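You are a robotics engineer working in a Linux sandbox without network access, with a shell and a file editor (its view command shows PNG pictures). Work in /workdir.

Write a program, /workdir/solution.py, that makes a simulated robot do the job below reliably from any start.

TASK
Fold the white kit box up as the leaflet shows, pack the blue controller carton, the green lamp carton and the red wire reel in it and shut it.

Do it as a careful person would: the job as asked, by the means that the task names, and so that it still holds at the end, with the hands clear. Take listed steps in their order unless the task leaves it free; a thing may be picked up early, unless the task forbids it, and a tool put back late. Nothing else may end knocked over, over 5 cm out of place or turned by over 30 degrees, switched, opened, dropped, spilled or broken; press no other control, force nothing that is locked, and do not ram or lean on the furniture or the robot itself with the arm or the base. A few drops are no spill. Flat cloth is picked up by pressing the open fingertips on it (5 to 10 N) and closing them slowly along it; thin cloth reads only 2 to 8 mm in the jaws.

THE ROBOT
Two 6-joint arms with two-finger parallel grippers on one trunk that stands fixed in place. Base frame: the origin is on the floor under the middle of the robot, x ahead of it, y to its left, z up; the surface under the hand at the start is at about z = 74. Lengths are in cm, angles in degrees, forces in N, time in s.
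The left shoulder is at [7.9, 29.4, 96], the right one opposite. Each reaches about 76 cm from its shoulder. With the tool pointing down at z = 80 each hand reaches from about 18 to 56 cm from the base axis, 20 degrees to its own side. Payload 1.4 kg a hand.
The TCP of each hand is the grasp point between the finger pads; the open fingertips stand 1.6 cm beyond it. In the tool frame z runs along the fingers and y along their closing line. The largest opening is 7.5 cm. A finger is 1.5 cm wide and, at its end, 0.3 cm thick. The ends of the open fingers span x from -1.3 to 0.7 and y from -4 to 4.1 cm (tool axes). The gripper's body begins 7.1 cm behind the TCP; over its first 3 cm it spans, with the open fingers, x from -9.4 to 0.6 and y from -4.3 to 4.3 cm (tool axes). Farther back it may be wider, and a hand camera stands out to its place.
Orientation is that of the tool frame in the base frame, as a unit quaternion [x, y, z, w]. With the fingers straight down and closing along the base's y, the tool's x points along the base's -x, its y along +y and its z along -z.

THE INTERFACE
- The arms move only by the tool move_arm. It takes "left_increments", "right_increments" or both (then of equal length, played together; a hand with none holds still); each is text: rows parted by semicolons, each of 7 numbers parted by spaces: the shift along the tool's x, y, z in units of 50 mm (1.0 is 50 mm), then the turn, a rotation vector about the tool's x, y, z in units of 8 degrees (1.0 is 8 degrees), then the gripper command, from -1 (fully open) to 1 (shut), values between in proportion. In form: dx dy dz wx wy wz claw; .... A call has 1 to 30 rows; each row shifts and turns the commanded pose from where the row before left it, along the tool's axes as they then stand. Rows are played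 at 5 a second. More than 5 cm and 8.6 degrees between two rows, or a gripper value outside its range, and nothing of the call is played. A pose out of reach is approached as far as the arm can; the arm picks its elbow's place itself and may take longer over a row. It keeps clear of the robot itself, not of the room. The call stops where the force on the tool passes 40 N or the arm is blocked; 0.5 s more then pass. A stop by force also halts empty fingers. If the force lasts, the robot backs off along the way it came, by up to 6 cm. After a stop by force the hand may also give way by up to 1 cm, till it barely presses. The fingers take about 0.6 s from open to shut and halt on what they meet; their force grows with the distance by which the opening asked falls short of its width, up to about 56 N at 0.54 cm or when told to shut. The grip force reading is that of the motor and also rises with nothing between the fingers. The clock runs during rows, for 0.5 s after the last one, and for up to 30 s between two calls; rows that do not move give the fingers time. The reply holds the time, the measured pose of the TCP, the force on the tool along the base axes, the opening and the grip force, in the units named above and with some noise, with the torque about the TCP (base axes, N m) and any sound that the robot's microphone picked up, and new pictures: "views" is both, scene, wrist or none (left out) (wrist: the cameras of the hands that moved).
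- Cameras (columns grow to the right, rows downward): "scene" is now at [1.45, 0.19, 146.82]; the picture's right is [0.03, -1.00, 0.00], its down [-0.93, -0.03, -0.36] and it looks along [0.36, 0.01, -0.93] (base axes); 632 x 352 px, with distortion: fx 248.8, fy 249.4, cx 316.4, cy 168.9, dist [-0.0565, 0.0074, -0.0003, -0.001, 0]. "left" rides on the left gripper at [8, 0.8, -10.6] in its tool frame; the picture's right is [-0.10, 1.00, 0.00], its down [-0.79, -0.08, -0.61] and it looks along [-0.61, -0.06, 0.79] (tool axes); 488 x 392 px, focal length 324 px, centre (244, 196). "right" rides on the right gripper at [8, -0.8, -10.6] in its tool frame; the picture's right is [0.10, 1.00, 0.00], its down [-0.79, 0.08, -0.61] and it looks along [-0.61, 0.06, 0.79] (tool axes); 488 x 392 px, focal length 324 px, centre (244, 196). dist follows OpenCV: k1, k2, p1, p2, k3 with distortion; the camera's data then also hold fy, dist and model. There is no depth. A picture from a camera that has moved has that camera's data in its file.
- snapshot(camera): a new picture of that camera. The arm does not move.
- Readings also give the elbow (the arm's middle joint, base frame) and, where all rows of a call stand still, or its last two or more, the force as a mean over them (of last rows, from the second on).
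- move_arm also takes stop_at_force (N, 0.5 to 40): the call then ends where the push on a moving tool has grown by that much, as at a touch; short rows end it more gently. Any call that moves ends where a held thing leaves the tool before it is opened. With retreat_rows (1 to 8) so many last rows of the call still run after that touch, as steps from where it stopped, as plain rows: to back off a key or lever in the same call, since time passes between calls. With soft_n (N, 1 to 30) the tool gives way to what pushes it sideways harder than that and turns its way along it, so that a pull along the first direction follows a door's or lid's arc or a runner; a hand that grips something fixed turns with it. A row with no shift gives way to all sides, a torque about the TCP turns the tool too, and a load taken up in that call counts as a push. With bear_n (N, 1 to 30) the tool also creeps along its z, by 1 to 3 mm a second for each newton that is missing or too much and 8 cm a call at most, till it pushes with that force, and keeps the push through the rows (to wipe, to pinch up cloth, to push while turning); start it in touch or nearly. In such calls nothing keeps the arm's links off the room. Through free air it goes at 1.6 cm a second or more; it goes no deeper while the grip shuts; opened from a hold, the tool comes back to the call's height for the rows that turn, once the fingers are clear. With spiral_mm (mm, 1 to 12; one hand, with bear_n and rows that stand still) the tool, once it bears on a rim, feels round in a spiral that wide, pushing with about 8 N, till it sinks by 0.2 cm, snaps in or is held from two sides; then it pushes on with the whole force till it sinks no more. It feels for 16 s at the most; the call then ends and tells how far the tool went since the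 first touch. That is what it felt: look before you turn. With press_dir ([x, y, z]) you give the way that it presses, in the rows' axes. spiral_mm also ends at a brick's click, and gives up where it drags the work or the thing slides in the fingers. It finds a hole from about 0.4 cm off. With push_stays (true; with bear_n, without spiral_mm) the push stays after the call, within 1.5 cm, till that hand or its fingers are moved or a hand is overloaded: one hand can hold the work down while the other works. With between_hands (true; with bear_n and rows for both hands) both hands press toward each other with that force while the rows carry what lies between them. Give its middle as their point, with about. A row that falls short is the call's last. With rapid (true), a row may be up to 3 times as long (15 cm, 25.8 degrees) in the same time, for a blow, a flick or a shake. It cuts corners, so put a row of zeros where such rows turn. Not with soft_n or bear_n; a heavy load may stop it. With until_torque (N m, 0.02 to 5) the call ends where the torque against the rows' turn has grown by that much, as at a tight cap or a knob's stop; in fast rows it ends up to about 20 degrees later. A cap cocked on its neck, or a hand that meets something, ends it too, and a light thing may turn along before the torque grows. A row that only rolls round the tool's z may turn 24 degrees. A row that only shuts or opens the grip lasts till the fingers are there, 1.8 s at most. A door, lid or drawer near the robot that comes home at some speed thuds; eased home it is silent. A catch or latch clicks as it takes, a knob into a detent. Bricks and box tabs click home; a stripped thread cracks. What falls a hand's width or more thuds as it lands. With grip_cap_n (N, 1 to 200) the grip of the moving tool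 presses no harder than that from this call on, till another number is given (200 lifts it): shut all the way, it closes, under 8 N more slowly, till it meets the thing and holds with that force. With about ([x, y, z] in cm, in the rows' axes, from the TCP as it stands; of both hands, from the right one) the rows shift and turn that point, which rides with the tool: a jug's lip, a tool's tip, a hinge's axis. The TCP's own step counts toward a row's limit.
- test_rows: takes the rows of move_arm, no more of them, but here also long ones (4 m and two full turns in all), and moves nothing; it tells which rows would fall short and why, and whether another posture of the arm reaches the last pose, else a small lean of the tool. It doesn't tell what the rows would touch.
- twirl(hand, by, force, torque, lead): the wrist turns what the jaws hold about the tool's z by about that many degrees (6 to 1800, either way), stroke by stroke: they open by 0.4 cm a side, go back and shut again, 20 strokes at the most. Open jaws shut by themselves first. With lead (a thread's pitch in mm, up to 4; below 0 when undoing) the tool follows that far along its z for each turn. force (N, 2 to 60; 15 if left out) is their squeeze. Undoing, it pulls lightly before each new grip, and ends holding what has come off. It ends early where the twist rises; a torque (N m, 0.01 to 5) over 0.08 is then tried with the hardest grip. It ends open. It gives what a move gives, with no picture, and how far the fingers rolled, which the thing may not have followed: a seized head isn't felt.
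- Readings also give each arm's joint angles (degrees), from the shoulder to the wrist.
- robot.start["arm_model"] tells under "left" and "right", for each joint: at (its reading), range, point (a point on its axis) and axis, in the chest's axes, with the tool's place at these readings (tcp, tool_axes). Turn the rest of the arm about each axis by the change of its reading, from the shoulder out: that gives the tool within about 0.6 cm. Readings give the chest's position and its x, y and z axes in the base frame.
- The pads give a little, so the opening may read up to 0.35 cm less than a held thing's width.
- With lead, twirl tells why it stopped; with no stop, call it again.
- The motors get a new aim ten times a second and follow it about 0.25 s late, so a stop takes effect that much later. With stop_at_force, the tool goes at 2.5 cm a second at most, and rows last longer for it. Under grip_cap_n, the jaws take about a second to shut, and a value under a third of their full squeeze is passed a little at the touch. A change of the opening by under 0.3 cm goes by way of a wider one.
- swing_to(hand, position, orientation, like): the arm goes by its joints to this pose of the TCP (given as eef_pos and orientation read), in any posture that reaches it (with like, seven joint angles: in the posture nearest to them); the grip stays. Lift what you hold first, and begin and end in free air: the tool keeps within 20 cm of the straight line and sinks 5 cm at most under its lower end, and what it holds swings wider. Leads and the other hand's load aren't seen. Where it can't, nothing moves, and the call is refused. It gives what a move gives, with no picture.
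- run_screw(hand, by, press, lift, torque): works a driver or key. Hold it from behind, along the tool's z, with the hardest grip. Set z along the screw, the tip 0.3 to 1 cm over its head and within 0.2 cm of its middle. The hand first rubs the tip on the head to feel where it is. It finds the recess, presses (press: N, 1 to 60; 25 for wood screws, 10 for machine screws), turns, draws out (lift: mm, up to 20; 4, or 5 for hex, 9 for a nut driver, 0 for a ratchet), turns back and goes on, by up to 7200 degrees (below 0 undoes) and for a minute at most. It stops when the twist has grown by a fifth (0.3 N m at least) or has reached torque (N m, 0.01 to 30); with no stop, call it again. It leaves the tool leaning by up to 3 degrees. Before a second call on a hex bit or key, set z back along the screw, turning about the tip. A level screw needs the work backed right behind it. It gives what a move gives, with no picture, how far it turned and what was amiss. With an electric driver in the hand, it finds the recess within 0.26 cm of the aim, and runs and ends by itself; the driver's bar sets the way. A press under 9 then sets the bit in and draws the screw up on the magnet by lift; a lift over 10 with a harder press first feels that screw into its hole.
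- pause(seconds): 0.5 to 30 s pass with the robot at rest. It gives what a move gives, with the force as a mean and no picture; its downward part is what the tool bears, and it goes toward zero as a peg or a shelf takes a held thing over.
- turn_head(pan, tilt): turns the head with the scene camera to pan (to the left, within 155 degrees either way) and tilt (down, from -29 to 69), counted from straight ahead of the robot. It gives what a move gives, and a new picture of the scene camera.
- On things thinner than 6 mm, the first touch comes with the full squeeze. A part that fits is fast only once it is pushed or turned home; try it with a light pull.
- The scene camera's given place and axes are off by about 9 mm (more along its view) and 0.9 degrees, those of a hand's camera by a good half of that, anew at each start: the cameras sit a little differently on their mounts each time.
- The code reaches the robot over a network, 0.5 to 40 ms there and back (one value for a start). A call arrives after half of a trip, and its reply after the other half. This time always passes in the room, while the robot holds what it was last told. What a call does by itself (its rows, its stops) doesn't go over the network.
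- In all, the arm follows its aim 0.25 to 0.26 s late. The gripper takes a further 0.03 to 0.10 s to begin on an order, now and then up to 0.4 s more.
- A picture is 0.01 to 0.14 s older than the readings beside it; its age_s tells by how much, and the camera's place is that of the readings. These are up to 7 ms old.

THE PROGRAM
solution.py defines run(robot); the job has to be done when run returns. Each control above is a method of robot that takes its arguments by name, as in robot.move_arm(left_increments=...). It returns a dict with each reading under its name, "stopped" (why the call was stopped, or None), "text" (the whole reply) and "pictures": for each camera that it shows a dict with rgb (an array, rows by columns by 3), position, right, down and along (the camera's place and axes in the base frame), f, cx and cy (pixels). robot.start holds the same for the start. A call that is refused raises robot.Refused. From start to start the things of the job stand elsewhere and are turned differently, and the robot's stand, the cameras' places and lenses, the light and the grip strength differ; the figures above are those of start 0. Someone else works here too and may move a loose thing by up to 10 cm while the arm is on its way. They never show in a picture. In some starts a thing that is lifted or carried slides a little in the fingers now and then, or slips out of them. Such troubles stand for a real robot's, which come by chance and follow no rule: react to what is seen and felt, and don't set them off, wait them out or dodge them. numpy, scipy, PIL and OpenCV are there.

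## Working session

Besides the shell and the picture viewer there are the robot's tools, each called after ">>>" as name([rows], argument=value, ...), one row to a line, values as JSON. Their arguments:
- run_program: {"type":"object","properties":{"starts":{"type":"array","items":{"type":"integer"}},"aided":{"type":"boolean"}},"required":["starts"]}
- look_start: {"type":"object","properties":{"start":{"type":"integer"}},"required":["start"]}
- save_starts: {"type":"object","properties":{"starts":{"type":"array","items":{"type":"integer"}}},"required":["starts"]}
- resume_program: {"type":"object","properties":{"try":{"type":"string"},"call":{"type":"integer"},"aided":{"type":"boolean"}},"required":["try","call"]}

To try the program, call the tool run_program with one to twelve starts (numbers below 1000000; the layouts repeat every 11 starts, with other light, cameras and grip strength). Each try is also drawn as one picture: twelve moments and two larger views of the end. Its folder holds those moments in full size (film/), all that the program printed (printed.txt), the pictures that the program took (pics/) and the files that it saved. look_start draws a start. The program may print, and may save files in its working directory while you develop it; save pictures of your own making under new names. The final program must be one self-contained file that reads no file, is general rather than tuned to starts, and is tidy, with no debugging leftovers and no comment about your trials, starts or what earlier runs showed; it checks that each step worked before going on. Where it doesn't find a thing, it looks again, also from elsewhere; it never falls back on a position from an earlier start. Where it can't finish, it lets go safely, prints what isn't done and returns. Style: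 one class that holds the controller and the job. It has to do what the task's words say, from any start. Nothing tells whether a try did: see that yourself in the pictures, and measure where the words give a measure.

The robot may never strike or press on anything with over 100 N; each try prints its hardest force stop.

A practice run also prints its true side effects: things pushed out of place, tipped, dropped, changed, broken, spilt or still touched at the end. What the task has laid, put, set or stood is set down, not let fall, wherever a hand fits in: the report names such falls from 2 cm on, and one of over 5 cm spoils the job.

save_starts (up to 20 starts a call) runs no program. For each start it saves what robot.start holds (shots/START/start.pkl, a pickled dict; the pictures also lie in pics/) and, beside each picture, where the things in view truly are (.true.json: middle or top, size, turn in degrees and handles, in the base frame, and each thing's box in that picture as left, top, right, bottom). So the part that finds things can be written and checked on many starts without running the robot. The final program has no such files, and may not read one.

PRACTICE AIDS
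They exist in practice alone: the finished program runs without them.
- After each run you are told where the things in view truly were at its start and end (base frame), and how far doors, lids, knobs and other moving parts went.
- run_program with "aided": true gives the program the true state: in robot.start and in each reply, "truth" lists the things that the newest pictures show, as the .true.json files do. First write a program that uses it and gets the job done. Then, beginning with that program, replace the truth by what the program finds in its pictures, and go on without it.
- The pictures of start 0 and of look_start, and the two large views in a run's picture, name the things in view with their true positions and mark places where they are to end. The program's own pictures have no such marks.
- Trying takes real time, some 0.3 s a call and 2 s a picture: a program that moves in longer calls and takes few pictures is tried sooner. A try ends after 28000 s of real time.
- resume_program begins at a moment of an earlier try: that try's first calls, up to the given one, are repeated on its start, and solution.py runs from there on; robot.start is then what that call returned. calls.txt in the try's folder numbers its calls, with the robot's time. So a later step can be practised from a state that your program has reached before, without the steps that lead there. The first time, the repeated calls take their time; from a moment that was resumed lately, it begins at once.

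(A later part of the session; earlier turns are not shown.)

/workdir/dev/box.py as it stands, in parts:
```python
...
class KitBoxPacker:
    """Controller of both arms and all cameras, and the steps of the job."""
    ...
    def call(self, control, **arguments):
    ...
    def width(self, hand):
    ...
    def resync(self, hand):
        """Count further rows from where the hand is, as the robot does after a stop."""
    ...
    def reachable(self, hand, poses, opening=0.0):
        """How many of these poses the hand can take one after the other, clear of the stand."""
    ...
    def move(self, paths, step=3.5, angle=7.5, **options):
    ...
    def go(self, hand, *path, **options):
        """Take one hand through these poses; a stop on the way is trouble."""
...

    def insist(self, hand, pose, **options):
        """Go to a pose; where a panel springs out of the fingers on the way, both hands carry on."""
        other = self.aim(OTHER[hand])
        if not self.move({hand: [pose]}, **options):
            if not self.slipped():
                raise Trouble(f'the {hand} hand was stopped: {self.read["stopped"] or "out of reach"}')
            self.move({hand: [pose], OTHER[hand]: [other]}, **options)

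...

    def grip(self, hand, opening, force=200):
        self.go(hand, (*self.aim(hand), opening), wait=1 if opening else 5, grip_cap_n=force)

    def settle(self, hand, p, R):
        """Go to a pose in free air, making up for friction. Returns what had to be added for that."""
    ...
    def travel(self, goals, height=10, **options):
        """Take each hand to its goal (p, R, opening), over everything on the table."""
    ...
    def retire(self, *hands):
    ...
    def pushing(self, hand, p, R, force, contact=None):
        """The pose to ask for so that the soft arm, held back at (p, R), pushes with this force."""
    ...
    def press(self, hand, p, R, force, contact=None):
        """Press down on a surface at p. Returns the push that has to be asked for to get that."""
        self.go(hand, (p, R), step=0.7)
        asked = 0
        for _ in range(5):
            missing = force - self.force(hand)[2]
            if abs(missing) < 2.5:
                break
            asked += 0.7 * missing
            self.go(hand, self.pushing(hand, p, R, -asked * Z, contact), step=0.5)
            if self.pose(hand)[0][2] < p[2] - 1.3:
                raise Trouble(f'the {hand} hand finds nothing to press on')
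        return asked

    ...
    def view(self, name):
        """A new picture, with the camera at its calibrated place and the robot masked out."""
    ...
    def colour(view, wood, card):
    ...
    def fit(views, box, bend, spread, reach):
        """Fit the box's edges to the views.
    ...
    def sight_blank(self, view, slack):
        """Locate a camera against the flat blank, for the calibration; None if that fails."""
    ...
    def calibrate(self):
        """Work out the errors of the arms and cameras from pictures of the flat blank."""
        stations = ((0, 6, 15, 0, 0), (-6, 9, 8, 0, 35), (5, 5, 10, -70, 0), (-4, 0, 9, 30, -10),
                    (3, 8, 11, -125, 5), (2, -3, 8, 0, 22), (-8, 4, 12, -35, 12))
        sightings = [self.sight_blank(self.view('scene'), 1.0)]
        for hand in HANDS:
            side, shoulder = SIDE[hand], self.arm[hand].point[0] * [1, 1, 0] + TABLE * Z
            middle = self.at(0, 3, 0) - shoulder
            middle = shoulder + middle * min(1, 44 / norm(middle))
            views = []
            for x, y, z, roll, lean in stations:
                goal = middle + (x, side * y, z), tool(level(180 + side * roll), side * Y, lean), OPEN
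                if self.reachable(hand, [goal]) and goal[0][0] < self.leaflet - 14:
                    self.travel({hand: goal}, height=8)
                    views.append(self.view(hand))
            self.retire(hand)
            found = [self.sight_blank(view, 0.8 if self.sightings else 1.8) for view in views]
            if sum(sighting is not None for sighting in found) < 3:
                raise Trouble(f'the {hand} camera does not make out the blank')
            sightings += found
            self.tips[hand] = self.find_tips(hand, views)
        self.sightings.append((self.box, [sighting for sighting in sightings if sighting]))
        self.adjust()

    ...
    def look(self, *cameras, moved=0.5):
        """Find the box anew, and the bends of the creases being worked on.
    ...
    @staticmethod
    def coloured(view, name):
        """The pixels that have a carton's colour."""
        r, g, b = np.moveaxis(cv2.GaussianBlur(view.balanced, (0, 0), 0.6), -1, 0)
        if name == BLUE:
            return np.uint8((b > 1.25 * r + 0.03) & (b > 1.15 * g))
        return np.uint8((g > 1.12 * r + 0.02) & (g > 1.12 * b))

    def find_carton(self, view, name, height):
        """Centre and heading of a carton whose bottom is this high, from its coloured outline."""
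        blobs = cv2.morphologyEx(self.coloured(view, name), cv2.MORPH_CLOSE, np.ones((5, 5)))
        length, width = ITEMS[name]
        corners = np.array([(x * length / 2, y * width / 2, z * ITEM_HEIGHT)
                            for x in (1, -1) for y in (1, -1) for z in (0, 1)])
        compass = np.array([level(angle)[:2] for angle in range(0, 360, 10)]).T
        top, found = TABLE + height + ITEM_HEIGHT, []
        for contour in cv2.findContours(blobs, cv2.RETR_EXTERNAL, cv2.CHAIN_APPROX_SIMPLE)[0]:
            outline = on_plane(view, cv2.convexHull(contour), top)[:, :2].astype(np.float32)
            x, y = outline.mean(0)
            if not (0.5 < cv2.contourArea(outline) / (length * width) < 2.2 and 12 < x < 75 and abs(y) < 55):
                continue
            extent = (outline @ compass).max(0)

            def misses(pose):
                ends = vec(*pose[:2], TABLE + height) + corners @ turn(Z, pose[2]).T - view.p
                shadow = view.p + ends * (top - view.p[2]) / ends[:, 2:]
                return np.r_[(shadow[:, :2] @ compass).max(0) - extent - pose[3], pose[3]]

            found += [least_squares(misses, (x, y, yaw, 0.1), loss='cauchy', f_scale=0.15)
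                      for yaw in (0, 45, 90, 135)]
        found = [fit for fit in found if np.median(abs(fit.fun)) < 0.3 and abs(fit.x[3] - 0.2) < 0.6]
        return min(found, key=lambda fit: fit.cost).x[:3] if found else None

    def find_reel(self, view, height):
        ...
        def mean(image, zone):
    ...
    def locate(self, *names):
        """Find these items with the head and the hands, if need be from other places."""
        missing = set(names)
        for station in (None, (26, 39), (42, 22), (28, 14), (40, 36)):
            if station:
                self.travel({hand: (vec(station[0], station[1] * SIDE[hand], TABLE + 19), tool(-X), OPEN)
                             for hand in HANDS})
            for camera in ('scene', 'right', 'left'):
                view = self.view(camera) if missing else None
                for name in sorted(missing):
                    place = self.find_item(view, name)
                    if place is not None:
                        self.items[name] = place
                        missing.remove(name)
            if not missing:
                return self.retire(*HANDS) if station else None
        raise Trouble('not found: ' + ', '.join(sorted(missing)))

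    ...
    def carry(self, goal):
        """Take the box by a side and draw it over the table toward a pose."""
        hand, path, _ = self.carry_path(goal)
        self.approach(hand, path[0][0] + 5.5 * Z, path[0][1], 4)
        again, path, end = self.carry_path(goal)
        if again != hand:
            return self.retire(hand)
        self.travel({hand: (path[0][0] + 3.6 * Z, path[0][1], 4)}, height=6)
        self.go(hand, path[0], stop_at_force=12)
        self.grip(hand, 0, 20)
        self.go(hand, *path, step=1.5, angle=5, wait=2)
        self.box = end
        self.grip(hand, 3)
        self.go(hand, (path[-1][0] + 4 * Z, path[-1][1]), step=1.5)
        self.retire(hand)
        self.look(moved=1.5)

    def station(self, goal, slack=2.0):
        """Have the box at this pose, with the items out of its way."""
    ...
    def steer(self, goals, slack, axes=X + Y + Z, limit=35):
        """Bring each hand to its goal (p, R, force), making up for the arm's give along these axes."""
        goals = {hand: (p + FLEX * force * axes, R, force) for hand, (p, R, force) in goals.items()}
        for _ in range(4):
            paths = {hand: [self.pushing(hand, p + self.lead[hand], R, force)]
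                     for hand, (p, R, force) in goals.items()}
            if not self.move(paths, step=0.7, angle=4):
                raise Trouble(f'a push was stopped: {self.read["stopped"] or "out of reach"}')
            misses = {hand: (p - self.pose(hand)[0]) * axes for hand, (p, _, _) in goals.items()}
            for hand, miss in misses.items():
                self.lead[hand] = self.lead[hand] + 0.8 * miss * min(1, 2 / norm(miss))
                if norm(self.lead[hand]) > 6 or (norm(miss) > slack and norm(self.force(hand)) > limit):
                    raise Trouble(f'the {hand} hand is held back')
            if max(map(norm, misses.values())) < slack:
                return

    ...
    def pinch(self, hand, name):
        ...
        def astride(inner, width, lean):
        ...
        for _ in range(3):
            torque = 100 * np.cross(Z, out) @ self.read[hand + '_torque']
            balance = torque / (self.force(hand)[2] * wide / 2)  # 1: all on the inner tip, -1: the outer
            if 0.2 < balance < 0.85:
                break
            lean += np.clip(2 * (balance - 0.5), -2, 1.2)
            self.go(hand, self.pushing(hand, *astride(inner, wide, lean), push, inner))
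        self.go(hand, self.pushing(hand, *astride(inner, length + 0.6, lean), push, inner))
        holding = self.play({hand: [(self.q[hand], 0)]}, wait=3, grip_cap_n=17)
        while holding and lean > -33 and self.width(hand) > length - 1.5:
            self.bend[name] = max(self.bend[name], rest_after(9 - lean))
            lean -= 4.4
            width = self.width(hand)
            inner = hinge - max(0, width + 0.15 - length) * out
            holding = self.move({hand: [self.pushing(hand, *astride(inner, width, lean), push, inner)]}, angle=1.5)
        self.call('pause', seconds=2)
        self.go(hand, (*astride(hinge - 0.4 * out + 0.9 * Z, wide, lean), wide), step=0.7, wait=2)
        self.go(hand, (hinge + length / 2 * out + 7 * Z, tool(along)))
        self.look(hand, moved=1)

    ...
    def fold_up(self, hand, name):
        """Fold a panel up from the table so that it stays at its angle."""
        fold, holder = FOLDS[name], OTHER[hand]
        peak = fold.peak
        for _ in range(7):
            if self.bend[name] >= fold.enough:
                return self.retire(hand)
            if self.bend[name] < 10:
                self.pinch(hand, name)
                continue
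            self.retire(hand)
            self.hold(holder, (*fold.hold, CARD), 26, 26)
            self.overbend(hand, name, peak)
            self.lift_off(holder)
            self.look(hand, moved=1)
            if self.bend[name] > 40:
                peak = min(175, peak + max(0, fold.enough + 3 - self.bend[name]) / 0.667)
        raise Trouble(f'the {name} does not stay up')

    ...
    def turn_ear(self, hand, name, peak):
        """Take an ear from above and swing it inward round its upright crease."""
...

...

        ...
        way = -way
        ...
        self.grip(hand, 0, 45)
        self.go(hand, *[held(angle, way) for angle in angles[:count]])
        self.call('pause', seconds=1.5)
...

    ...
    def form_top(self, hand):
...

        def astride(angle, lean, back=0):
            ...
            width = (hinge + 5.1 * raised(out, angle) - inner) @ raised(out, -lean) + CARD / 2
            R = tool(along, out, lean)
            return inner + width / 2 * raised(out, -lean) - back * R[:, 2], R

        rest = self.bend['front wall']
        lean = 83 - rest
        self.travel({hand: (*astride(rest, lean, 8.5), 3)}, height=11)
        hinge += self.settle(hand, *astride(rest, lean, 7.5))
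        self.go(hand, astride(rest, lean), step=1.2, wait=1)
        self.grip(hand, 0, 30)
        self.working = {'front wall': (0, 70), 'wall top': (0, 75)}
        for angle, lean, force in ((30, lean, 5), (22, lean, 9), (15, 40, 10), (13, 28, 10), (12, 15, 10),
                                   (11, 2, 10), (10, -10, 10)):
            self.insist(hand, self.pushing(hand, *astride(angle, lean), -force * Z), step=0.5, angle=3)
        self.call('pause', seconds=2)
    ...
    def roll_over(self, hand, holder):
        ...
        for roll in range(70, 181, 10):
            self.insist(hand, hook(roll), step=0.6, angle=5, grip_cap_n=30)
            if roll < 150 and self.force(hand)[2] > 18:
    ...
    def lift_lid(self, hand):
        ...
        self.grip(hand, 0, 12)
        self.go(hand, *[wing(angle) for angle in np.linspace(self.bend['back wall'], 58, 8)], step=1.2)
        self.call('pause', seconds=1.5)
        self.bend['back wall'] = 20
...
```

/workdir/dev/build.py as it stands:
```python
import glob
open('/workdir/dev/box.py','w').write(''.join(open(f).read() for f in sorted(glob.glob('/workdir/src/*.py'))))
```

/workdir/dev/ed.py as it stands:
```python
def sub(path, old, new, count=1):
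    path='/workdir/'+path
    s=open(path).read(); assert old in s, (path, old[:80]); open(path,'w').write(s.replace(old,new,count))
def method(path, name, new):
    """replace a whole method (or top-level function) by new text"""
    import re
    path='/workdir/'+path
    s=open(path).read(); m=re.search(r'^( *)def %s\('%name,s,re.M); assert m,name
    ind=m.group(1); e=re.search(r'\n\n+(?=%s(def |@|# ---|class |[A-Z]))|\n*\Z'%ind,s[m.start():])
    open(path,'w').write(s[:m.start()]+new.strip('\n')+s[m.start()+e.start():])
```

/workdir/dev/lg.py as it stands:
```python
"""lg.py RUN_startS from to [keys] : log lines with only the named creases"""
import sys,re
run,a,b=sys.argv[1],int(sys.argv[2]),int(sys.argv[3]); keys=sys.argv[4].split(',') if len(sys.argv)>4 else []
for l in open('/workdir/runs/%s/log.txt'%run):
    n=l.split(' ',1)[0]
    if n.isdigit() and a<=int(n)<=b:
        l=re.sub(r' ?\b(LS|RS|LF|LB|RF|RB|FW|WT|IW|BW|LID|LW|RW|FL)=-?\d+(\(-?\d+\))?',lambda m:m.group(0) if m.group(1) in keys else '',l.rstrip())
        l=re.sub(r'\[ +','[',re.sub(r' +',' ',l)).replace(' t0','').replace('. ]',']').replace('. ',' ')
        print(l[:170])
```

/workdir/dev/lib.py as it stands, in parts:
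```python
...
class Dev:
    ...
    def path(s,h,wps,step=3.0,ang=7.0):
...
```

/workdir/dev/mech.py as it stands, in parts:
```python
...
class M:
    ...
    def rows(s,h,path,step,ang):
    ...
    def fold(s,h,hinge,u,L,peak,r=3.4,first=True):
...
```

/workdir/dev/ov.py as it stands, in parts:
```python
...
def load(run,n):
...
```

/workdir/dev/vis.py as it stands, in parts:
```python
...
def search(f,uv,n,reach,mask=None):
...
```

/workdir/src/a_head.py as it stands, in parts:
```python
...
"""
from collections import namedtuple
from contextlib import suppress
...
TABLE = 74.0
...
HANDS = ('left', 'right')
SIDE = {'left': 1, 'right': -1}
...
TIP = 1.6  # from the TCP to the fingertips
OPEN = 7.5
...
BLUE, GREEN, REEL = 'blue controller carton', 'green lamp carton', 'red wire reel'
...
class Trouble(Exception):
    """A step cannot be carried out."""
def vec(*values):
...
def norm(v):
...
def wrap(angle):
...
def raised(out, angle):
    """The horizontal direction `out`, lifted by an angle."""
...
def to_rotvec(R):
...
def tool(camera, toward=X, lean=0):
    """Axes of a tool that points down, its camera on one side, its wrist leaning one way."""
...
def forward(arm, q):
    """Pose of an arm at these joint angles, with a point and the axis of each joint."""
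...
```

View /workdir/tmp/a.png

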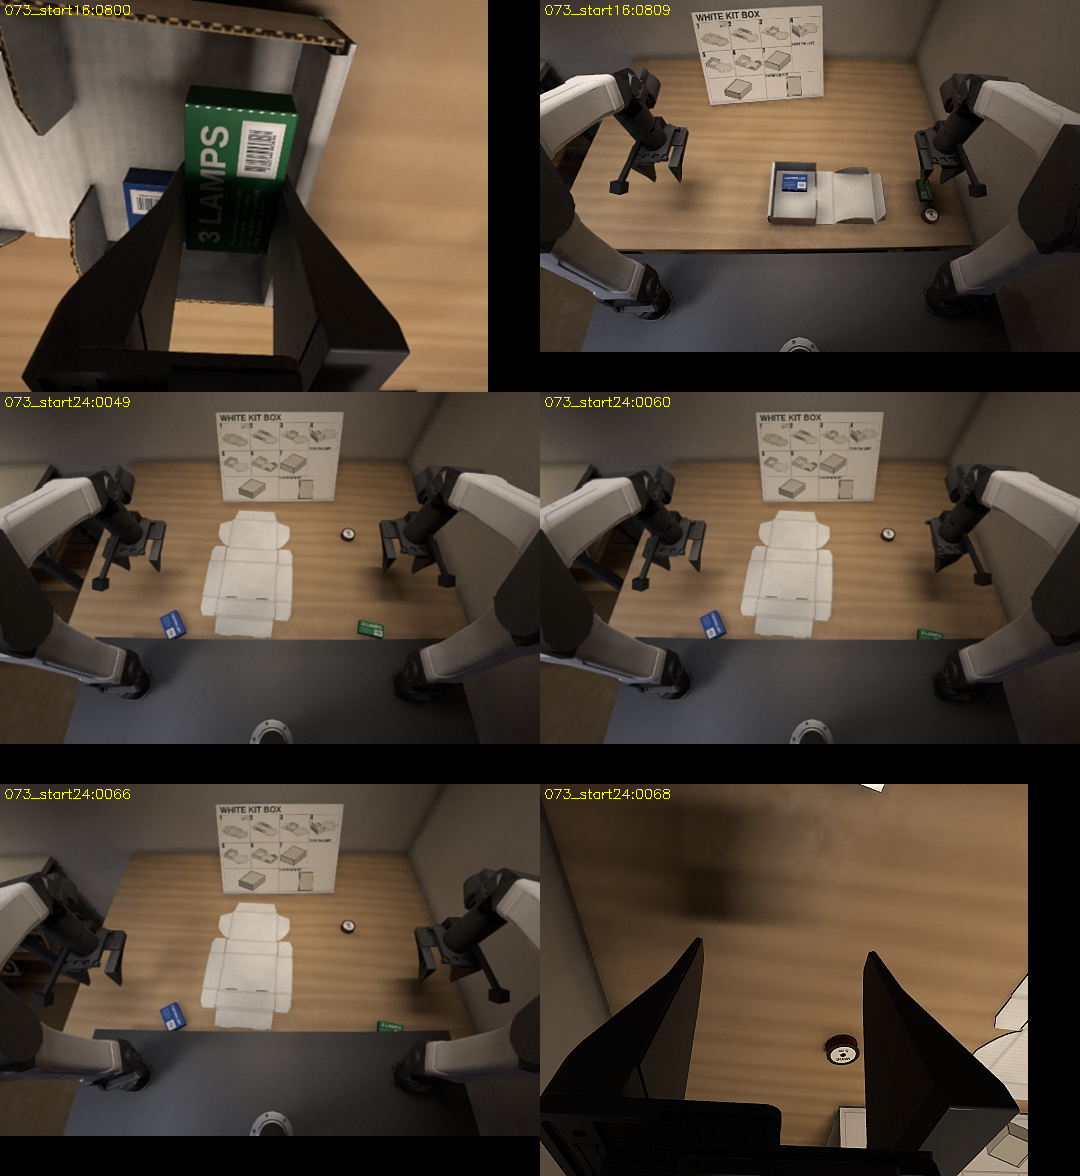

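```bash
cd /workdir; python3 - <<'E'
import pickle,numpy as np,cv2
np.set_printoptions(precision=3,suppress=True)
v=pickle.load(open('runs/073_start16/v0800.pkl','rb')); b=v['rgb']/v['colours'][1]
print(v['colours'])
for n,(x,y) in dict(lit=(235,135),shade=(235,200),shade2=(240,235),top=(240,97),finger=(120,300),finger2=(160,260),finger3=(340,300),wall=(225,275),body=(200,380)).items():
    p=b[y-3:y+4,x-3:x+4].reshape(-1,3); print(n,p.mean(0),p.std(0))
v=pickle.load(open('runs/073_start16/v0809.pkl','rb')); b=v['rgb']/v['colours'][1]; print(v['colours'])
print((b[183:201:2,431:441:2]*100).round().astype(int).transpose(2,0,1).reshape(3,-1))
E
python3 dev/lg.py 073_start21 499 590 FW,WT,IW | grep -v hardest | cut -c1-150
```

```text
(array([113.556,  86.978,  60.875], dtype=float32), array([184.516, 171.572, 157.291], dtype=float32))
lit [0.217 0.464 0.315] [0.006 0.007 0.008]
shade [0.017 0.038 0.018] [0.017 0.02  0.017]
shade2 [0.024 0.056 0.027] [0.023 0.021 0.022]
top [0.038 0.089 0.037] [0.006 0.006 0.006]
finger [0.068 0.057 0.053] [0.006 0.005 0.006]
finger2 [0.185 0.165 0.146] [0.035 0.035 0.032]
finger3 [0.093 0.076 0.06 ] [0.006 0.007 0.006]
wall [0.221 0.22  0.232] [0.009 0.009 0.01 ]
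body [0.053 0.045 0.041] [0.008 0.007 0.008]
(array([149.125, 116.531,  83.133], dtype=float32), array([214.312, 200.919, 185.416], dtype=float32))
[[16  6  9 10 11 11 12  7  9  9 14  9  7 21 17  8  8  9 21 16 14 18 18 12
  18 17 21 26  7 21 14 22 19  7 13  8 33 27 14 14  6  7  7  8  8]
 [18  7 12 13 12 15 17 11 12 11 21 15 11 25 18 13 14 13 23 18 19 21 21 15
  21 20 21 27 10 23 17 22 17  9 15 12 36 28 17 17 10  9 10 10 10]
 [15  3  9  8  7 10 12  6  8  6 15 10  7 23 15  8  8  8 19 14 14 17 17 11
  18 17 19 26  5 19 12 20 16  5 11  8 34 27 13 14  6  6  7  8  6]]
499 back_off/withdraw l[2.8 -14.8 2.3] F[1 -2 1] w5.5 IW=16 B37.6,2.5,180
500 back_off/withdraw l[2.4 -9.7 7.9] F[3 -4 0] w5.5 IW=16 B37.7,2.2,179
501 retire/travel IW=16 B37.7,2.2,179
502 look 0.91 box [37.3 2.2 -180.7] err [-0.4 -0 0.3] IW=16
503 retire/travel IW=16 B37.7,2.2,179
504 approach/travel r[0 1.6 8.6] F[3 2 1] w0.0 IW=16 B37.7,2.2,179
507 look r 0.84 box [37.3 2.2 -180.7] err [-0.4 0 0.3] IW=17
508 hold/settle r[-0.1 0.8 1.5] F[0 0 2] w0.0 IW=16 B37.7,2.2,179
509 hold/settle r[0.1 0.3 1.6] F[2 1 1] w0.0 IW=16 B37.7,2.2,179
510 hold/press r[0.1 0.3 0.5] F[1 -1 3] w0.0 IW=16 B37.7,2.2,179
511 hold/press r[0 0.5 0] F[3 8 27] w0.0 IW=16 B37.7,2.2,179
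512 hold/press r[0 0.5 0] F[5 7 27] w0.0 IW=16 B37.7,2.2,179
513 hold/press r[-0 0.4 0.1] F[1 5 23] w0.0 IW=16 B37.7,2.2,179
514 slip_under/travel l[2.9 -18.7 1.6] F[0 1 1] w0.0 IW=16 B37.7,2.2,179
515 slip_under/settle l[2.9 -18.7 0.1] F[1 1 2] w0.0 IW=16 B37.7,2.2,179
516 slip_under/settle l[2.8 -18.8 0.2] F[1 1 0] w0.0 IW=16 B37.7,2.2,179
517 raise_wall/slip_under l[3 -16.9 0.1] F[-1 -12 6] w0.0 IW=17 B37.7,2.2,179
518 fold_front/raise_wall l[0 -6 8.8] F[3 -3 1] w0.0 FW=83 WT=7 IW=27 B37.7,2.2,179
519 fold_front/raise_wall l[0 -5 8.6] F[3 -3 1] w0.0 FW=90 WT=7 IW=27 B37.7,2.2,179
520 fold_front/raise_wall l[-0.1 -15.9 7.9] F[-1 0 -1] w0.0 FW=44 IW=18 B37.7,2.2,179
521 fold_front/raise_wall l[-0.6 -14.9 13.8] F[-1 0 -2] w0.0 FW=44 IW=18 B37.7,2.2,179
524 look l 0.66 box [37.4 2.3 -180.9] err [-0.3 0.1 0.1] FW=39(44) IW=30(18)
525 form_top/travel l[0.1 -16 8.5] F[1 0 1] w3.0 FW=44 IW=18 B37.7,2.3,179
526 form_top/settle l[0.1 -15.5 7.8] F[1 0 2] w3.0 FW=44 IW=18 B37.7,2.3,179
527 form_top/settle l[0 -15.3 7.8] F[2 -1 0] w3.0 FW=44 IW=18 B37.7,2.3,179
528 fold_front/form_top l[0.5 -10.7 2.4] F[1 -9 5] w3.0 FW=5 WT=10 IW=123 B37.7,2.3,179
529 form_top/grip l[0.4 -10.1 2.6] F[2 -4 4] w0.0 FW=14 WT=8 IW=137 B37.7,2.2,179
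530 form_top/insist l[0.4 -10.6 1.8] F[0 -1 3] w0.0 FW=2 WT=7 IW=138 B37.7,2.2,179
531 form_top/insist l[0.3 -10.7 1.1] F[3 0 7] w0.0 WT=7 IW=150 B37.7,2.2,179
532 form_top/insist l[0.4 -10.6 0.8] F[-2 -1 6] w0.0 WT=8 IW=155 B37.7,2.3,179
533 form_top/insist l[0.2 -10.6 0.9] F[0 0 6] w0.0 WT=9 IW=155 B37.7,2.3,179
534 form_top/insist l[0.3 -10.7 0.8] F[2 0 8] w0.0 WT=9 IW=155 B37.7,2.3,179
535 form_top/insist l[0.2 -10.6 0.9] F[0 0 8] w0.0 WT=9 IW=155 B37.7,2.3,179
536 form_top/insist l[0.3 -10.5 0.8] F[2 -1 9] w0.0 WT=12 IW=155 B37.7,2.3,179
537 fold_front/form_top l[0.3 -10.5 0.8] F[2 0 9] w0.0 r[0 0.4 0.1] F[1 5 20] w0.0 WT=12 IW=155 B37.7,2.3,179
538 fold_front/form_top l[0.3 -10.9 2.7] F[-2 0 0] w0.0 FW=6 WT=4 IW=125 B37.7,2.3,179
539 form_top/grip l[0.4 -10.9 2.7] F[-3 0 0] w3.0 FW=16 WT=7 IW=144 B37.7,2.3,179
540 fold_front/form_top l[-0.3 -8.3 11] F[3 -2 1] w3.0 FW=23 IW=93 B37.7,2.3,179
541 fold_front/form_top l[0 -15.8 13.7] F[-3 1 0] w3.0 FW=23 IW=93 B37.7,2.3,179
544 look l 0.70 box [37.4 2.5 -180.8] err [-0.3 0.2 0.2] FW=13(23) WT=38(1) IW=17(93)
545 roll_over/travel l[0 -18.7 12.8] F[1 0 1] w7.5 FW=23 IW=93 B37.7,2.3,179
546 roll_over/settle l[0.1 -12.7 7.8] F[-1 1 2] w7.5 FW=23 IW=93 B37.7,2.3,179
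547 roll_over/settle l[-0.2 -12.7 8.1] F[2 -1 0] w7.5 FW=23 IW=93 B37.7,2.3,179
548 fold_front/roll_over l[0 -3.8 6.9] F[-2 -4 -2] w7.5 FW=90 IW=93 B37.7,2.3,179
549 fold_front/roll_over l[-0 -4.7 6.2] F[-1 -4 1] w5.0 FW=90 IW=93 B37.7,2.3,179
550 roll_over/insist l[0 -4.7 5.4] F[1 -5 2] w5.0 FW=90 IW=93 B37.7,2.3,179
551 roll_over/insist l[-0 -4.5 5] F[0 -5 0] w5.0 FW=90 IW=93 B37.7,2.3,179
552 roll_over/insist l[-0.1 -4.5 4.8] F[2 -4 0] w4.5 FW=90 IW=93 B37.7,2.3,179
553 roll_over/insist l[-0.1 -4.5 4.6] F[2 -5 2] w4.5 FW=90 IW=96 B37.7,2.3,179
554 roll_over/insist l[-0 -4.4 4.1] F[2 -5 3] w4.5 FW=90 WT=2 IW=104 B37.7,2.3,179
555 roll_over/insist l[0 -4.7 3.6] F[3 -5 4] w3.8 FW=90 WT=3 IW=116 B37.7,2.3,179
556 roll_over/insist l[-0 -5 3.1] F[4 -4 2] w3.6 FW=87 WT=4 IW=126 B37.7,2.3,179
557 roll_over/lift_off r[0 0.5 0.8] F[-2 1 -2] w0.0 FW=86 WT=4 IW=128 B37.7,2.2,179
558 roll_over/lift_off r[-0.3 1.6 6.4] F[0 -1 -2] w0.0 FW=86 WT=4 IW=128 B37.7,2.1,179
559 retire/travel FW=86 WT=4 IW=127 B37.7,2.1,179
560 roll_over/insist l[-0.3 -4.6 2.8] F[3 0 3] w3.3 FW=87 WT=4 IW=132 B37.8,1.6,178
561 roll_over/insist l[-0.1 -4.7 2.4] F[3 -1 2] w2.8 FW=90 WT=5 IW=139 B37.8,1.5,178
562 roll_over/insist l[-0.3 -5 2.2] F[-2 2 8] w2.4 FW=90 WT=12 IW=139 B37.8,1.5,178
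563 roll_over/insist l[-0.3 -5.2 2.1] F[-1 1 9] w1.9 FW=91 WT=23 IW=135 B37.8,1.5,178 t1
564 roll_over/insist l[-0.3 -5.4 2] F[1 0 9] w1.4 FW=91 WT=35 IW=131 B37.8,1.5,178 t1
565 roll_over/grip l[-0.2 -5.7 1.8] F[1 0 5] w0.9 FW=91 WT=51 IW=125 B37.8,1.5,179 t1
566 roll_over/grip l[-0.3 -5.8 1.7] F[2 -1 5] w0.8 FW=91 WT=57 IW=122 B37.8,1.6,179 t2
567 fold_front/latch l[0 -5.7 1.4] F[1 -1 28] w0.8 FW=91 WT=58 IW=122 B37.8,1.6,179 t1
568 fold_front/latch l[0.1 -5.6 1.3] F[-1 -3 27] w0.8 FW=90 WT=59 IW=121 B37.8,1.5,179
569 fold_front/latch l[0 -5.6 1.3] F[-1 -7 28] w0.9 FW=90 WT=60 IW=120 B37.8,1.5,179
570 fold_front/latch l[0 -5.6 1.4] F[-1 -9 27] w1.1 FW=91 WT=60 IW=119 B37.8,1.5,179
571 fold_front/latch l[0 -5.6 1.4] F[-2 -10 26] w1.3 FW=91 WT=61 IW=119 B37.8,1.5,179
572 fold_front/latch l[-0 -5.7 1.3] F[-1 -9 26] w1.6 FW=91 WT=62 IW=118 B37.8,1.5,179
573 fold_front/latch l[0.1 -5.5 1.3] F[0 -9 28] w1.8 FW=91 WT=62 IW=117 B37.7,1.2,178
574 fold_front/latch l[0 -5.3 1.2] F[-1 -4 22] w1.2 FW=91 WT=59 IW=120 B37.7,1.2,178
575 fold_front/latch l[-0.1 -5.5 1.1] F[-2 1 23] w0.8 FW=90 WT=59 IW=120 B37.7,1.2,178 t1
576 fold_front/latch l[0.1 -5.2 1.1] F[-1 -5 22] w0.9 FW=90 WT=60 IW=120 B37.7,1.2,178
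577 fold_front/latch l[-0.1 -4.8 1.1] F[1 -8 24] w1.0 FW=90 WT=61 IW=119 B37.8,0.7,178
578 fold_front/latch l[-0.1 -4.8 1.1] F[-1 -9 24] w1.2 FW=91 WT=61 IW=118 B37.8,0.7,178
579 fold_front/latch l[-0 -4.9 1] F[-1 -9 24] w1.4 FW=91 WT=62 IW=117 B37.8,0.6,178
580 fold_front/latch l[-0 -5 1.] F[0 -10 25] w1.8 FW=91 WT=63 IW=117 B37.8,0.6,178
581 fold_front/latch l[0 -5 1.] F[-4 -6 24] w2.0 FW=91 WT=64 IW=116 B37.8,0.6,178
582 fold_front/latch l[-0.1 -5.9 1.2] F[-4 2 0] w0.8 FW=90 WT=59 IW=120 B37.8,1.8,179
583 latch/grip l[-0.1 -5.7 1.3] F[-3 1 -2] w7.5 FW=56 WT=31 IW=89 B37.9,2.2,179
584 fold_front/latch l[-0.4 -5.5 5.8] F[-1 0 -2] w7.5 FW=52 WT=31 IW=89 B38.0,1.7,179
585 fold_front/latch l[-0.6 -5.4 12.3] F[-2 0 -1] w7.5 FW=52 WT=31 IW=89 B38.0,1.7,179
585 TROUBLE the tabs have not clicked into the floor ['fold_front', 'latch']
585 <lambda> l[-0.6 -5.4 12.3] F[-2 0 -1] w7.5 FW=52 WT=31 IW=89 B38.0,1.7,179
586 back_off/withdraw l[-0.4 -5.4 12.5] F[2 -1 0] w7.5 FW=52 WT=31 IW=89 B38.0,1.7,179
587 back_off/withdraw FW=52 WT=31 IW=89 B38.0,1.7,179
588 retire/travel FW=52 WT=31 IW=89 B38.0,1.7,179
589 look 0.84 box [37.6 1.6 -180.8] err [-0.4 -0.1 0.2] FW=48(52) WT=48(31) IW=72(89)
590 retire/travel FW=52 WT=31 IW=89 B38.0,1.7,179
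```

```bash
cd /workdir; python3 dev/lg.py 073_start28 488 560 FW,WT,IW | grep -v hardest | cut -c1-130 | grep -vE "settle|press|travel"; python3 dev/lg.py 073_start28 772 790 LW,RW | grep -v hardest | cut -c1-150; grep -h "form_top/grip" runs/07[0-3]*/log.txt | awk '{for(i=1;i<=NF;i++) if($i~/^w[0-9]/) printf "%s ",$i}'
```

```text
491 fold_front/roll_over l[0.2 -3.8 6.9] F[0 -3 -3] w7.5 FW=90 WT=46 IW=18 B38.0,1.4,-179
492 fold_front/roll_over l[-0 -4.7 6.3] F[0 -3 4] w5.0 FW=91 WT=46 IW=18 B38.0,1.4,-179
493 roll_over/insist l[-0 -4.7 5.4] F[1 -4 2] w5.0 FW=91 WT=48 IW=20 B38.0,1.4,-179
494 roll_over/insist l[-0 -4.4 5.1] F[0 -4 1] w5.0 FW=91 WT=55 IW=23 B38.0,1.4,-179
495 roll_over/insist l[-0.1 -4.5 4.9] F[3 -5 1] w4.5 FW=91 WT=60 IW=27 B38.0,1.4,-179
496 roll_over/insist l[-0 -4.4 4.6] F[2 -5 4] w4.5 FW=91 WT=62 IW=30 B38.0,1.4,-179
497 roll_over/insist l[-0.1 -4.4 4.2] F[3 -4 4] w4.5 FW=91 WT=65 IW=37 B38.0,1.4,-179
498 roll_over/insist l[-0 -4.6 3.7] F[1 -4 7] w4.1 FW=91 WT=65 IW=47 B38.0,1.4,-179
499 roll_over/insist l[-0 -4.8 3.4] F[3 -5 8] w3.7 FW=91 WT=64 IW=57 B38.0,1.4,-179
500 ! stopped in row 2 (left hand): the held thing left the tool; the commanded pose is now the measured one
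500 roll_over/lift_off r[0.1 0.5 0.2] F[2 3 7] w0.0 FW=91 WT=65 IW=57 B38.0,1.4,-179
500 TROUBLE the right hand was stopped: stopped in row 2 (left hand): the held thing left the tool; the commanded pose is now the 
500 <lambda> r[0.1 0.5 0.2] F[2 3 7] w0.0 FW=91 WT=65 IW=57 B38.0,1.4,-179
501 back_off/withdraw l[-0 -4.8 3.6] F[-2 0 0] w3.7 FW=90 WT=67 IW=55 B38.0,1.4,-179
502 back_off/withdraw l[-0.2 -5.9 10.9] F[0 0 -1] w3.7 FW=52 WT=47 IW=28 B37.9,1.3,-179
503 back_off/withdraw r[0.1 0.4 0.4] F[-3 -1 0] w0.0 FW=52 WT=47 IW=28 B37.9,1.3,-179
504 back_off/withdraw r[0 4.5 6.8] F[0 -1 -1] w0.0 FW=52 WT=47 IW=28 B37.9,1.3,-179
507 look 0.76 box [37.4 1.5 -178] err [-0.5 0.2 1] FW=50 WT=48 IW=26(28)
512 look r 0.79 box [37.4 1.5 -178.1] err [-0.5 0.2 0.9] FW=51 WT=48 IW=32(28)
520 fold_front/roll_over l[0.2 -4 6.9] F[2 -6 0] w7.5 FW=91 WT=46 IW=28 B37.9,1.3,-179
521 fold_front/roll_over l[0.1 -4.9 6.1] F[-1 -5 3] w5.0 FW=91 WT=46 IW=28 B37.9,1.3,-179
522 roll_over/insist l[0 -4.9 5.4] F[3 -4 3] w5.0 FW=91 WT=46 IW=28 B37.9,1.3,-179
523 roll_over/insist l[0.1 -4.7 5.1] F[1 -4 -1] w5.1 FW=91 WT=50 IW=29 B38.0,1.3,-179
524 roll_over/insist l[0.1 -4.7 4.8] F[2 -4 2] w4.6 FW=91 WT=56 IW=32 B38.0,1.3,-179
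525 roll_over/insist l[0.1 -4.6 4.6] F[2 -5 5] w4.6 FW=91 WT=59 IW=34 B38.0,1.3,-179
526 roll_over/insist l[0.1 -4.6 4] F[3 -5 5] w4.6 FW=91 WT=63 IW=40 B38.0,1.3,-178
527 roll_over/insist l[0.1 -4.8 3.6] F[2 -4 6] w4.1 FW=91 WT=66 IW=48 B38.0,1.3,-178
528 roll_over/insist l[0.2 -5 3.3] F[1 -4 8] w3.7 FW=91 WT=64 IW=59 B38.0,1.3,-178
529 ! stopped in row 1 (left hand): the held thing left the tool; the commanded pose is now the measured one
529 roll_over/lift_off r[0.1 0.5 0.3] F[3 4 9] w0.0 FW=91 WT=65 IW=59 B38.0,1.3,-178
529 TROUBLE the right hand was stopped: stopped in row 1 (left hand): the held thing left the tool; the commanded pose is now the 
529 <lambda> r[0.1 0.5 0.3] F[3 4 9] w0.0 FW=91 WT=65 IW=59 B38.0,1.3,-178
530 back_off/withdraw l[0 -5 3.4] F[0 -1 1] w3.7 FW=90 WT=66 IW=57 B38.0,1.3,-178
531 back_off/withdraw l[-0.3 -6.2 10.9] F[0 0 -2] w3.7 FW=52 WT=47 IW=31 B38.0,1.3,-178
532 back_off/withdraw r[0.1 0.4 0.4] F[-3 0 3] w0.0 FW=52 WT=47 IW=31 B38.0,1.3,-178
533 back_off/withdraw r[-0.1 4.4 6.7] F[-1 0 -2] w0.0 FW=52 WT=47 IW=31 B37.9,1.3,-178
536 look 0.86 box [37.5 1.5 -177.6] err [-0.4 0.2 0.4] FW=50 WT=48 IW=31
541 look r 0.74 box [37.5 1.6 -177.7] err [-0.4 0.3 0.3] FW=50 WT=48 IW=33
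549 fold_front/roll_over l[-0 -3.9 6.6] F[0 -7 1] w7.5 FW=91 WT=46 IW=31 B38.0,1.4,-178
550 fold_front/roll_over l[-0.1 -4.8 5.8] F[0 -6 2] w5.0 FW=91 WT=46 IW=31 B38.0,1.3,-178
551 roll_over/insist l[-0 -4.9 5.2] F[0 -6 3] w5.0 FW=91 WT=46 IW=31 B38.0,1.3,-178
552 roll_over/insist l[-0.1 -4.6 5] F[2 -6 0] w5.0 FW=91 WT=50 IW=31 B38.0,1.3,-178
553 roll_over/insist l[-0 -4.7 4.5] F[3 -5 0] w4.5 FW=91 WT=58 IW=35 B38.0,1.3,-178
554 roll_over/insist l[0 -4.6 4.3] F[3 -7 5] w4.5 FW=91 WT=60 IW=38 B38.0,1.3,-178
555 roll_over/insist l[-0 -4.6 3.9] F[2 -5 5] w4.5 FW=91 WT=62 IW=44 B38.0,1.3,-178
556 roll_over/insist l[0 -4.8 3.5] F[3 -5 8] w4.1 FW=91 WT=62 IW=54 B38.0,1.3,-178
557 ! stopped in row 1 (left hand): the held thing left the tool; the commanded pose is now the measured one
557 roll_over/insist l[-0.1 -5 3.3] F[-2 1 2] w3.7 FW=91 WT=62 IW=64 B38.0,1.3,-178
558 roll_over/insist l[0 -5 3.1] F[-2 -2 6] w3.7 r[0.3 0.6 -0.1] F[1 5 28] w0.0 FW=91 WT=63 IW=63 B38.0,1.3,-178
559 roll_over/lift_off r[0.2 0.5 0.5] F[-3 0 -1] w0.0 FW=90 WT=69 IW=59 B38.0,1.3,-178
560 roll_over/lift_off r[0.2 1.8 5.9] F[0 0 -2] w0.0 FW=90 WT=70 IW=58 B38.0,1.3,-178
772 hold/settle l[1.1 18.2 1.8] F[1 0 2] w0.0 LW=10 RW=92 B51.0,-0.5,91
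773 hold/settle l[1.2 18.1 1.4] F[2 2 1] w0.0 LW=10 RW=92 B51.0,-0.5,91
774 hold/press l[1.1 18 0.5] F[0 0 1] w0.0 LW=10 RW=92 B51.0,-0.5,91
775 hold/press l[1.4 18.3 -0.1] F[5 -1 27] w0.0 LW=10 RW=92 B51.0,-0.5,91
776 slip_under/travel r[-14.2 18.9 1.8] F[0 0 1] w0.0 LW=10 RW=92 B51.0,-0.5,91
777 slip_under/settle r[-14.2 18.8 0.3] F[-1 0 1] w0.0 LW=10 RW=92 B51.0,-0.5,91
778 slip_under/settle r[-14.1 18.8 0.3] F[0 1 1] w0.0 LW=10 RW=92 B51.0,-0.5,91
779 overbend/slip_under r[-12.2 18.8 0.1] F[-8 -2 3] w0.0 LW=7 RW=92 B51.0,-0.5,91
780 fold_up/overbend r[-11.2 18.8 2.3] F[-16 -1 7] w0.0 LW=39 RW=92 B51.0,-0.5,91
781 follow/steer r[-11.1 18.7 2.3] F[-19 -2 9] w0.0 LW=39 RW=92 B51.0,-0.5,91
782 follow/steer r[-11.1 18.8 2] F[-24 0 14] w0.0 LW=35 RW=92 B50.9,-0.4,91
783 follow/steer r[-10.9 18.8 1.7] F[-27 1 12] w0.0 LW=29 RW=92 B50.8,-0.2,91
784 follow/steer r[-10.5 18.9 1.4] F[-28 1 12] w0.0 LW=26 RW=92 B50.7,0.2,91
785 follow/steer r[-9.9 19.1 2] F[-30 0 15] w0.0 LW=36 RW=92 B50.6,0.4,91
785 TROUBLE the right hand is held back ['fold_wing', 'fold_up', 'overbend', 'follow', 'steer']
785 <lambda> r[-9.9 19.1 2] F[-30 0 15] w0.0 LW=36 RW=92 B50.6,0.4,91
786 back_off/withdraw r[-10.5 19.2 2.2] F[-3 0 0] w0.0 LW=36 RW=92 B50.6,0.4,91
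787 back_off/withdraw r[-10.7 18.7 9.6] F[1 0 -2] w0.0 LW=17 RW=92 B50.6,0.4,91
788 back_off/withdraw l[2.4 18.5 0.2] F[2 -3 7] w0.0 LW=17 RW=92 B50.6,0.4,91
789 back_off/withdraw l[5.6 18.4 6.7] F[-1 0 -1] w0.0 LW=17 RW=92 B50.6,0.4,91
790 retire/travel LW=17 RW=92 B50.6,0.4,91
w0.3 w3.0 w0.3 w3.0 w0.3 w3.0 w0.3 w3.0 w0.3 w3.0 w0.3 w3.0 w0.3 w3.0 w0.3 w3.0 w0.2 w3.0 w0.3 w3.0 w0.2 w3.0 w0.0 w3.0 w0.3 w3.0 w0.3 w3.0 
```

```bash
cd /workdir; cat > /tmp/e2.py <<'E'
import sys; sys.path.insert(0,'/workdir/dev')
from ed import *
method('src/b_motion.py','play','''
    def play(self, plans, wait=0, holding=False, **options):
        """Send the planned rows. Tells whether all of them were played.

        Where a panel springs out of the fingers, the hands carry on unless they are to be holding it.
        """
        count = max(map(len, plans.values())) + wait
        for first in range(0, count, 30):
            reply = self.call('move_arm', **options, **{
                hand + '_increments': ';'.join(self.row(hand, *plan[min(index, len(plan) - 1)])
                                               for index in range(first, min(first + 30, count)))
                for hand, plan in plans.items()})
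            if reply['stopped'] or 'out of reach' in reply['text']:
                meant = {hand: plans.get(hand, [(self.q[hand], self.jaws[hand])]) for hand in HANDS}
                for hand in HANDS if reply['stopped'] else plans:
                    self.resync(hand)
                slip = re.search(r'row (\\d+).*left the tool', reply['stopped'] or '')
                if not slip or holding or self.carrying:
                    self.carrying = None if slip else self.carrying
                    return False
                rest = {hand: plan[first + int(slip[1]) - 1:] or plan[-1:] for hand, plan in meant.items()}
                return (self.move({hand: [(*forward(self.arm[hand], plan[0][0])[:2], plan[0][1])]
                                   for hand, plan in rest.items()}, step=1.5, angle=5)
                        and self.play({hand: rest[hand] for hand in plans}, wait, **options))
        return True

    def row(self, hand, q, opening):
        """The text of the row that takes a hand on to these joint angles."""
        (p, R), (to, axes) = self.sent[hand], forward(self.nominal[hand], q)[:2]
        self.q[hand], self.jaws[hand], self.sent[hand] = q, opening, (to, axes)
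        shift = (to - TIP * axes[:, 2] - p + TIP * R[:, 2]) @ R
        claw = np.clip(1 - 2 * opening / OPEN, -1, 1)
        return ' '.join(f'{value:.5f}' for value in (*shift / 5, *to_rotvec(R.T @ axes) / 8, claw))
''')
s=open('/workdir/src/b_motion.py').read()
a=s.index('    def insist('); b=s.index('    def grip(')
open('/workdir/src/b_motion.py','w').write(s[:a]+s[b:])
sub('src/a_head.py','from collections import namedtuple','import re\nfrom collections import namedtuple')
sub('src/f_wall.py','self.insist(hand, self.pushing','self.go(hand, self.pushing')
sub('src/f_wall.py','self.insist(hand, hook','self.go(hand, hook')
sub('src/e_fold.py','wait=3, grip_cap_n=17)','wait=3, holding=True, grip_cap_n=17)')
sub('src/e_fold.py','''            holding = self.move({hand: [self.pushing(hand, *astride(inner, width, lean), push, inner)]}, angle=1.5)
''','''            holding = self.move({hand: [self.pushing(hand, *astride(inner, width, lean), push, inner)]},
                                angle=1.5, holding=True)
''')
sub('src/e_fold.py','self.go(hand, *path, step=1.5, angle=5, wait=2)','self.go(hand, *path, step=1.5, angle=5, wait=2, holding=True)')
sub('src/e_fold.py','for angle in angles[:count]])','for angle in angles[:count]], holding=True)')
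sub('src/h_lid.py',"58, 8)], step=1.2)","58, 8)],\n                step=1.2, holding=True)")
sub('src/e_fold.py','''        for _ in range(7):
            if self.bend[name] >= fold.enough:
                return self.retire(hand)
            if self.bend[name] < 10:''','''        for attempt in range(8):
            if self.bend[name] >= fold.enough:
                return self.retire(hand)
            if self.bend[name] < (13 if attempt < 3 else 10):''')
sub('src/f_wall.py','''        for _ in range(4):
            if flat and self.bend['inner wall'] < 10:''','''        for enough in (13, 13, 10, 10):
            if flat and self.bend['inner wall'] < enough:''')
sub('src/f_wall.py','''        self.travel({hand: (*astride(rest, lean, 8.5), 3)}, height=11)
        hinge += self.settle(hand, *astride(rest, lean, 7.5))
        self.go(hand, astride(rest, lean), step=1.2, wait=1)
        self.grip(hand, 0, 30)
''','''        R = tool(along, out, lean)
        edge = hinge + 5.8 * raised(out, rest) + 4.85 * raised(out, rest + self.bend['inner wall'])
        self.travel({hand: (edge - 3 * R[:, 2], R, 5.5)}, height=11)
        fix = self.settle(hand, edge - 2 * R[:, 2], R)
        hinge += fix
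        self.go(hand, (edge + fix + 1.5 * R[:, 2], R), (*astride(rest, lean), 3), step=1.2, wait=1)
        self.grip(hand, 0, 30)
        if self.width(hand) < 0.1:
            raise Trouble('the front wall is not between the fingers')
''')
sub('src/c_vision.py','''    def coloured(view, name):
        """The pixels that have a carton's colour."""
        r, g, b = np.moveaxis(cv2.GaussianBlur(view.balanced, (0, 0), 0.6), -1, 0)
        if name == BLUE:
            return np.uint8((b > 1.25 * r + 0.03) & (b > 1.15 * g))
        return np.uint8((g > 1.12 * r + 0.02) & (g > 1.12 * b))

    def find_carton(self, view, name, height):
        """Centre and heading of a carton whose bottom is this high, from its coloured outline."""
        blobs = cv2.morphologyEx(self.coloured(view, name), cv2.MORPH_CLOSE, np.ones((5, 5)))
''','''    def coloured(view, name, shaded=False):
        """The pixels that have a carton's colour, in the light or also in deep shade."""
        blur, floor = (1.3, 0.006) if shaded else (0.6, 0.02)
        r, g, b = np.moveaxis(cv2.GaussianBlur(view.balanced, (0, 0), blur), -1, 0)
        if name == BLUE:
            return np.uint8((b > 1.25 * r + 1.5 * floor) & (b > 1.15 * g))
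        return np.uint8((g > 1.12 * r + floor) & (g > 1.12 * b))

    def find_carton(self, view, name, height, shaded=False):
        """Centre and heading of a carton whose bottom is this high, from its coloured outline."""
        blobs = cv2.morphologyEx(self.coloured(view, name, shaded), cv2.MORPH_CLOSE, np.ones((5, 5)))
''')
sub('src/c_vision.py','''        return min(found, key=lambda fit: fit.cost).x[:3] if found else None
''','''        if found:
            return min(found, key=lambda fit: fit.cost).x[:3]
        return None if shaded else self.find_carton(view, name, height, shaded=True)
''')
E
python3 /tmp/e2.py; python3 dev/build.py; grep -n "slipped\|insist" src/*.py
cat > dev/itv.py <<'E'
"""re-run the item finder on saved views"""
import sys,glob,pickle,re; sys.path.insert(0,'/workdir/dev')
from box import *
np.set_printoptions(precision=1,suppress=True)
s=KitBoxPacker.__new__(KitBoxPacker)
def load(f):
    d=pickle.load(open(f,'rb')); v=SimpleNamespace(**d); v.rgb=v.rgb.astype(np.float32); s.colour(v,*v.colours); return v
if __name__=='__main__':
  for d in sorted(sum([glob.glob(f'/workdir/runs/{r}_*') for r in sys.argv[1:]],[])):
    out=[]
    for n,k,c in re.findall(r'^(\d+) item (blue|gree) (\w) None',open(d+'/log.txt').read(),re.M):
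        name=BLUE if k=='blue' else GREEN; v=load(d+'/v%04d.pkl'%int(n)); t=v.T[name]; h=t['centre'][2]-74.9
        p=s.find_carton(v,name,h)
        if p is not None: out.append(f"{n}{k[0]}{c}:{vec(*(p[:2]-t['centre'][:2]),wrap(2*(p[2]-t['yaw']))/2)}")
        else: out.append('-')
    print(d[-12:],*out)
E
python3 dev/itv.py 070 071 072 073 | cut -c1-400
```

```text
s/070_start0 - -
s/071_start1
/071_start10
s/071_start7 - - - -
s/071_start9
/072_start13
/072_start19 - - - - -
s/072_start3
s/072_start4 64gs:[0.2 0.7 3.9]
s/072_start5 - - - - -
s/072_start6 - - -
/073_start15 88gs:[0.5 0.5 2.2] - - - - - - - - - 824gs:[0.5 0.6 3.8] -
/073_start16 79gs:[-0.   1.1  4.2] 83gs:[-0.   1.1  4.3] - 761gs:[0.  0.9 2.7] 800gr:[-0.6  0.7 -0.8] - 824gr:[-0.6  0.7 -0.5] - 848gr:[-0.5  0.6 -0.6] - 875gr:[-0.5  0.7 -0.7] 897gr:[-0.5  0.6  0.3]
/073_start21
/073_start24 60gs:[ 0.4 -0.4 -0.7] - - 66gs:[ 0.4 -0.4 -0.4] - - - - - - - - 84gs:[ 0.4 -0.4 -0.6] - - - - - 97gs:[ 0.4 -0.4 -0.7] - - - - - 109gs:[ 0.7 -0.5  8.5] - - - - - 122gs:[ 0.4 -0.4 -0.7] - - 128gs:[ 0.4 -0.4 -0.6] - - 134gs:[ 0.8 -0.5  9.4] - - - - - - - - - - - 159gs:[ 0.4 -0.4 -0.6] - - 165gs:[ 0.7 -0.5  8.5] - - - - - 177gs:[ 0.4 -0.4 -0.6] - -
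/073_start28
/073_start30 49bs:[ 0.  -0.   0.2] - - 86bs:[ 0.  -0.   0.2] - -
```

```bash
cd /workdir; cat > /tmp/e3.py <<'E'
import sys; sys.path.insert(0,'/workdir/dev')
from ed import *
sub('src/d_items.py','''        for station in (None, (26, 39), (42, 22), (28, 14), (40, 36)):
            if station:
                self.travel({hand: (vec(station[0], station[1] * SIDE[hand], TABLE + 19), tool(-X), OPEN)
                             for hand in HANDS})
''','''        for station in (None, (27, 38, 28), (42, 22, 0), (27, 14, 28), (40, 36, 0)):
            if station:
                x, y, lean = station
                self.travel({hand: (vec(x, y * SIDE[hand], TABLE + 17), tool(-X, X, lean), OPEN)
                             for hand in HANDS})
''')
sub('src/c_vision.py','''        sightings = [self.sight_blank(self.view('scene'), 1.0)]
''','''        before = self.look(moved=2).box
        sightings = [self.sight_blank(self.view('scene'), 1.0)]
''')
sub('src/c_vision.py','''        self.sightings.append((self.box, [sighting''','''        change = self.look(moved=1).box - before
        if norm(change[:2]) > 0.5 or abs(wrap(change[2])) > 1.5:
            raise Trouble('the blank has moved')
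        self.sightings.append((before, [sighting''')
E
python3 /tmp/e3.py; python3 dev/build.py; cat > /tmp/c.py <<'E'
import sys,glob,pickle,re; sys.path.insert(0,'/workdir/dev')
from box import *
np.set_printoptions(precision=1,suppress=True)
for d in sorted(glob.glob('runs/073_*')):
    f=sorted(glob.glob(d+'/ck*.pkl'))
    if not f: continue
    s=KitBoxPacker.__new__(KitBoxPacker); s.__dict__.update(pickle.load(open(f[0],'rb')))
    print([s.reachable(h,[(vec(x,y*SIDE[h],TABLE+17),tool(-X,X,l))],OPEN) for x,y,l in ((27, 38, 28), (42, 22, 0), (27, 14, 28), (40, 36, 0)) for h in HANDS], s.table_edge)
E
python3 /tmp/c.py; sed -n '/^def tool/,/^def /p' src/a_head.py
```

```text
[1, 0, 1, 1, 1, 0, 1, 1] 25.5
[1, 1, 1, 1, 1, 1, 1, 1] 20.5
[1, 0, 1, 1, 1, 0, 1, 1] 18.0
[0, 1, 1, 1, 0, 1, 1, 1] 19.5
[1, 0, 1, 1, 1, 0, 1, 1] 19.0
def tool(camera, toward=X, lean=0):
    """Axes of a tool that points down, its camera on one side, its wrist leaning one way."""
    x = level(heading(camera))
    return turn(np.cross(Z, toward), lean) @ np.stack([x, np.cross(x, Z), -Z], 1)


def forward(arm, q):
```

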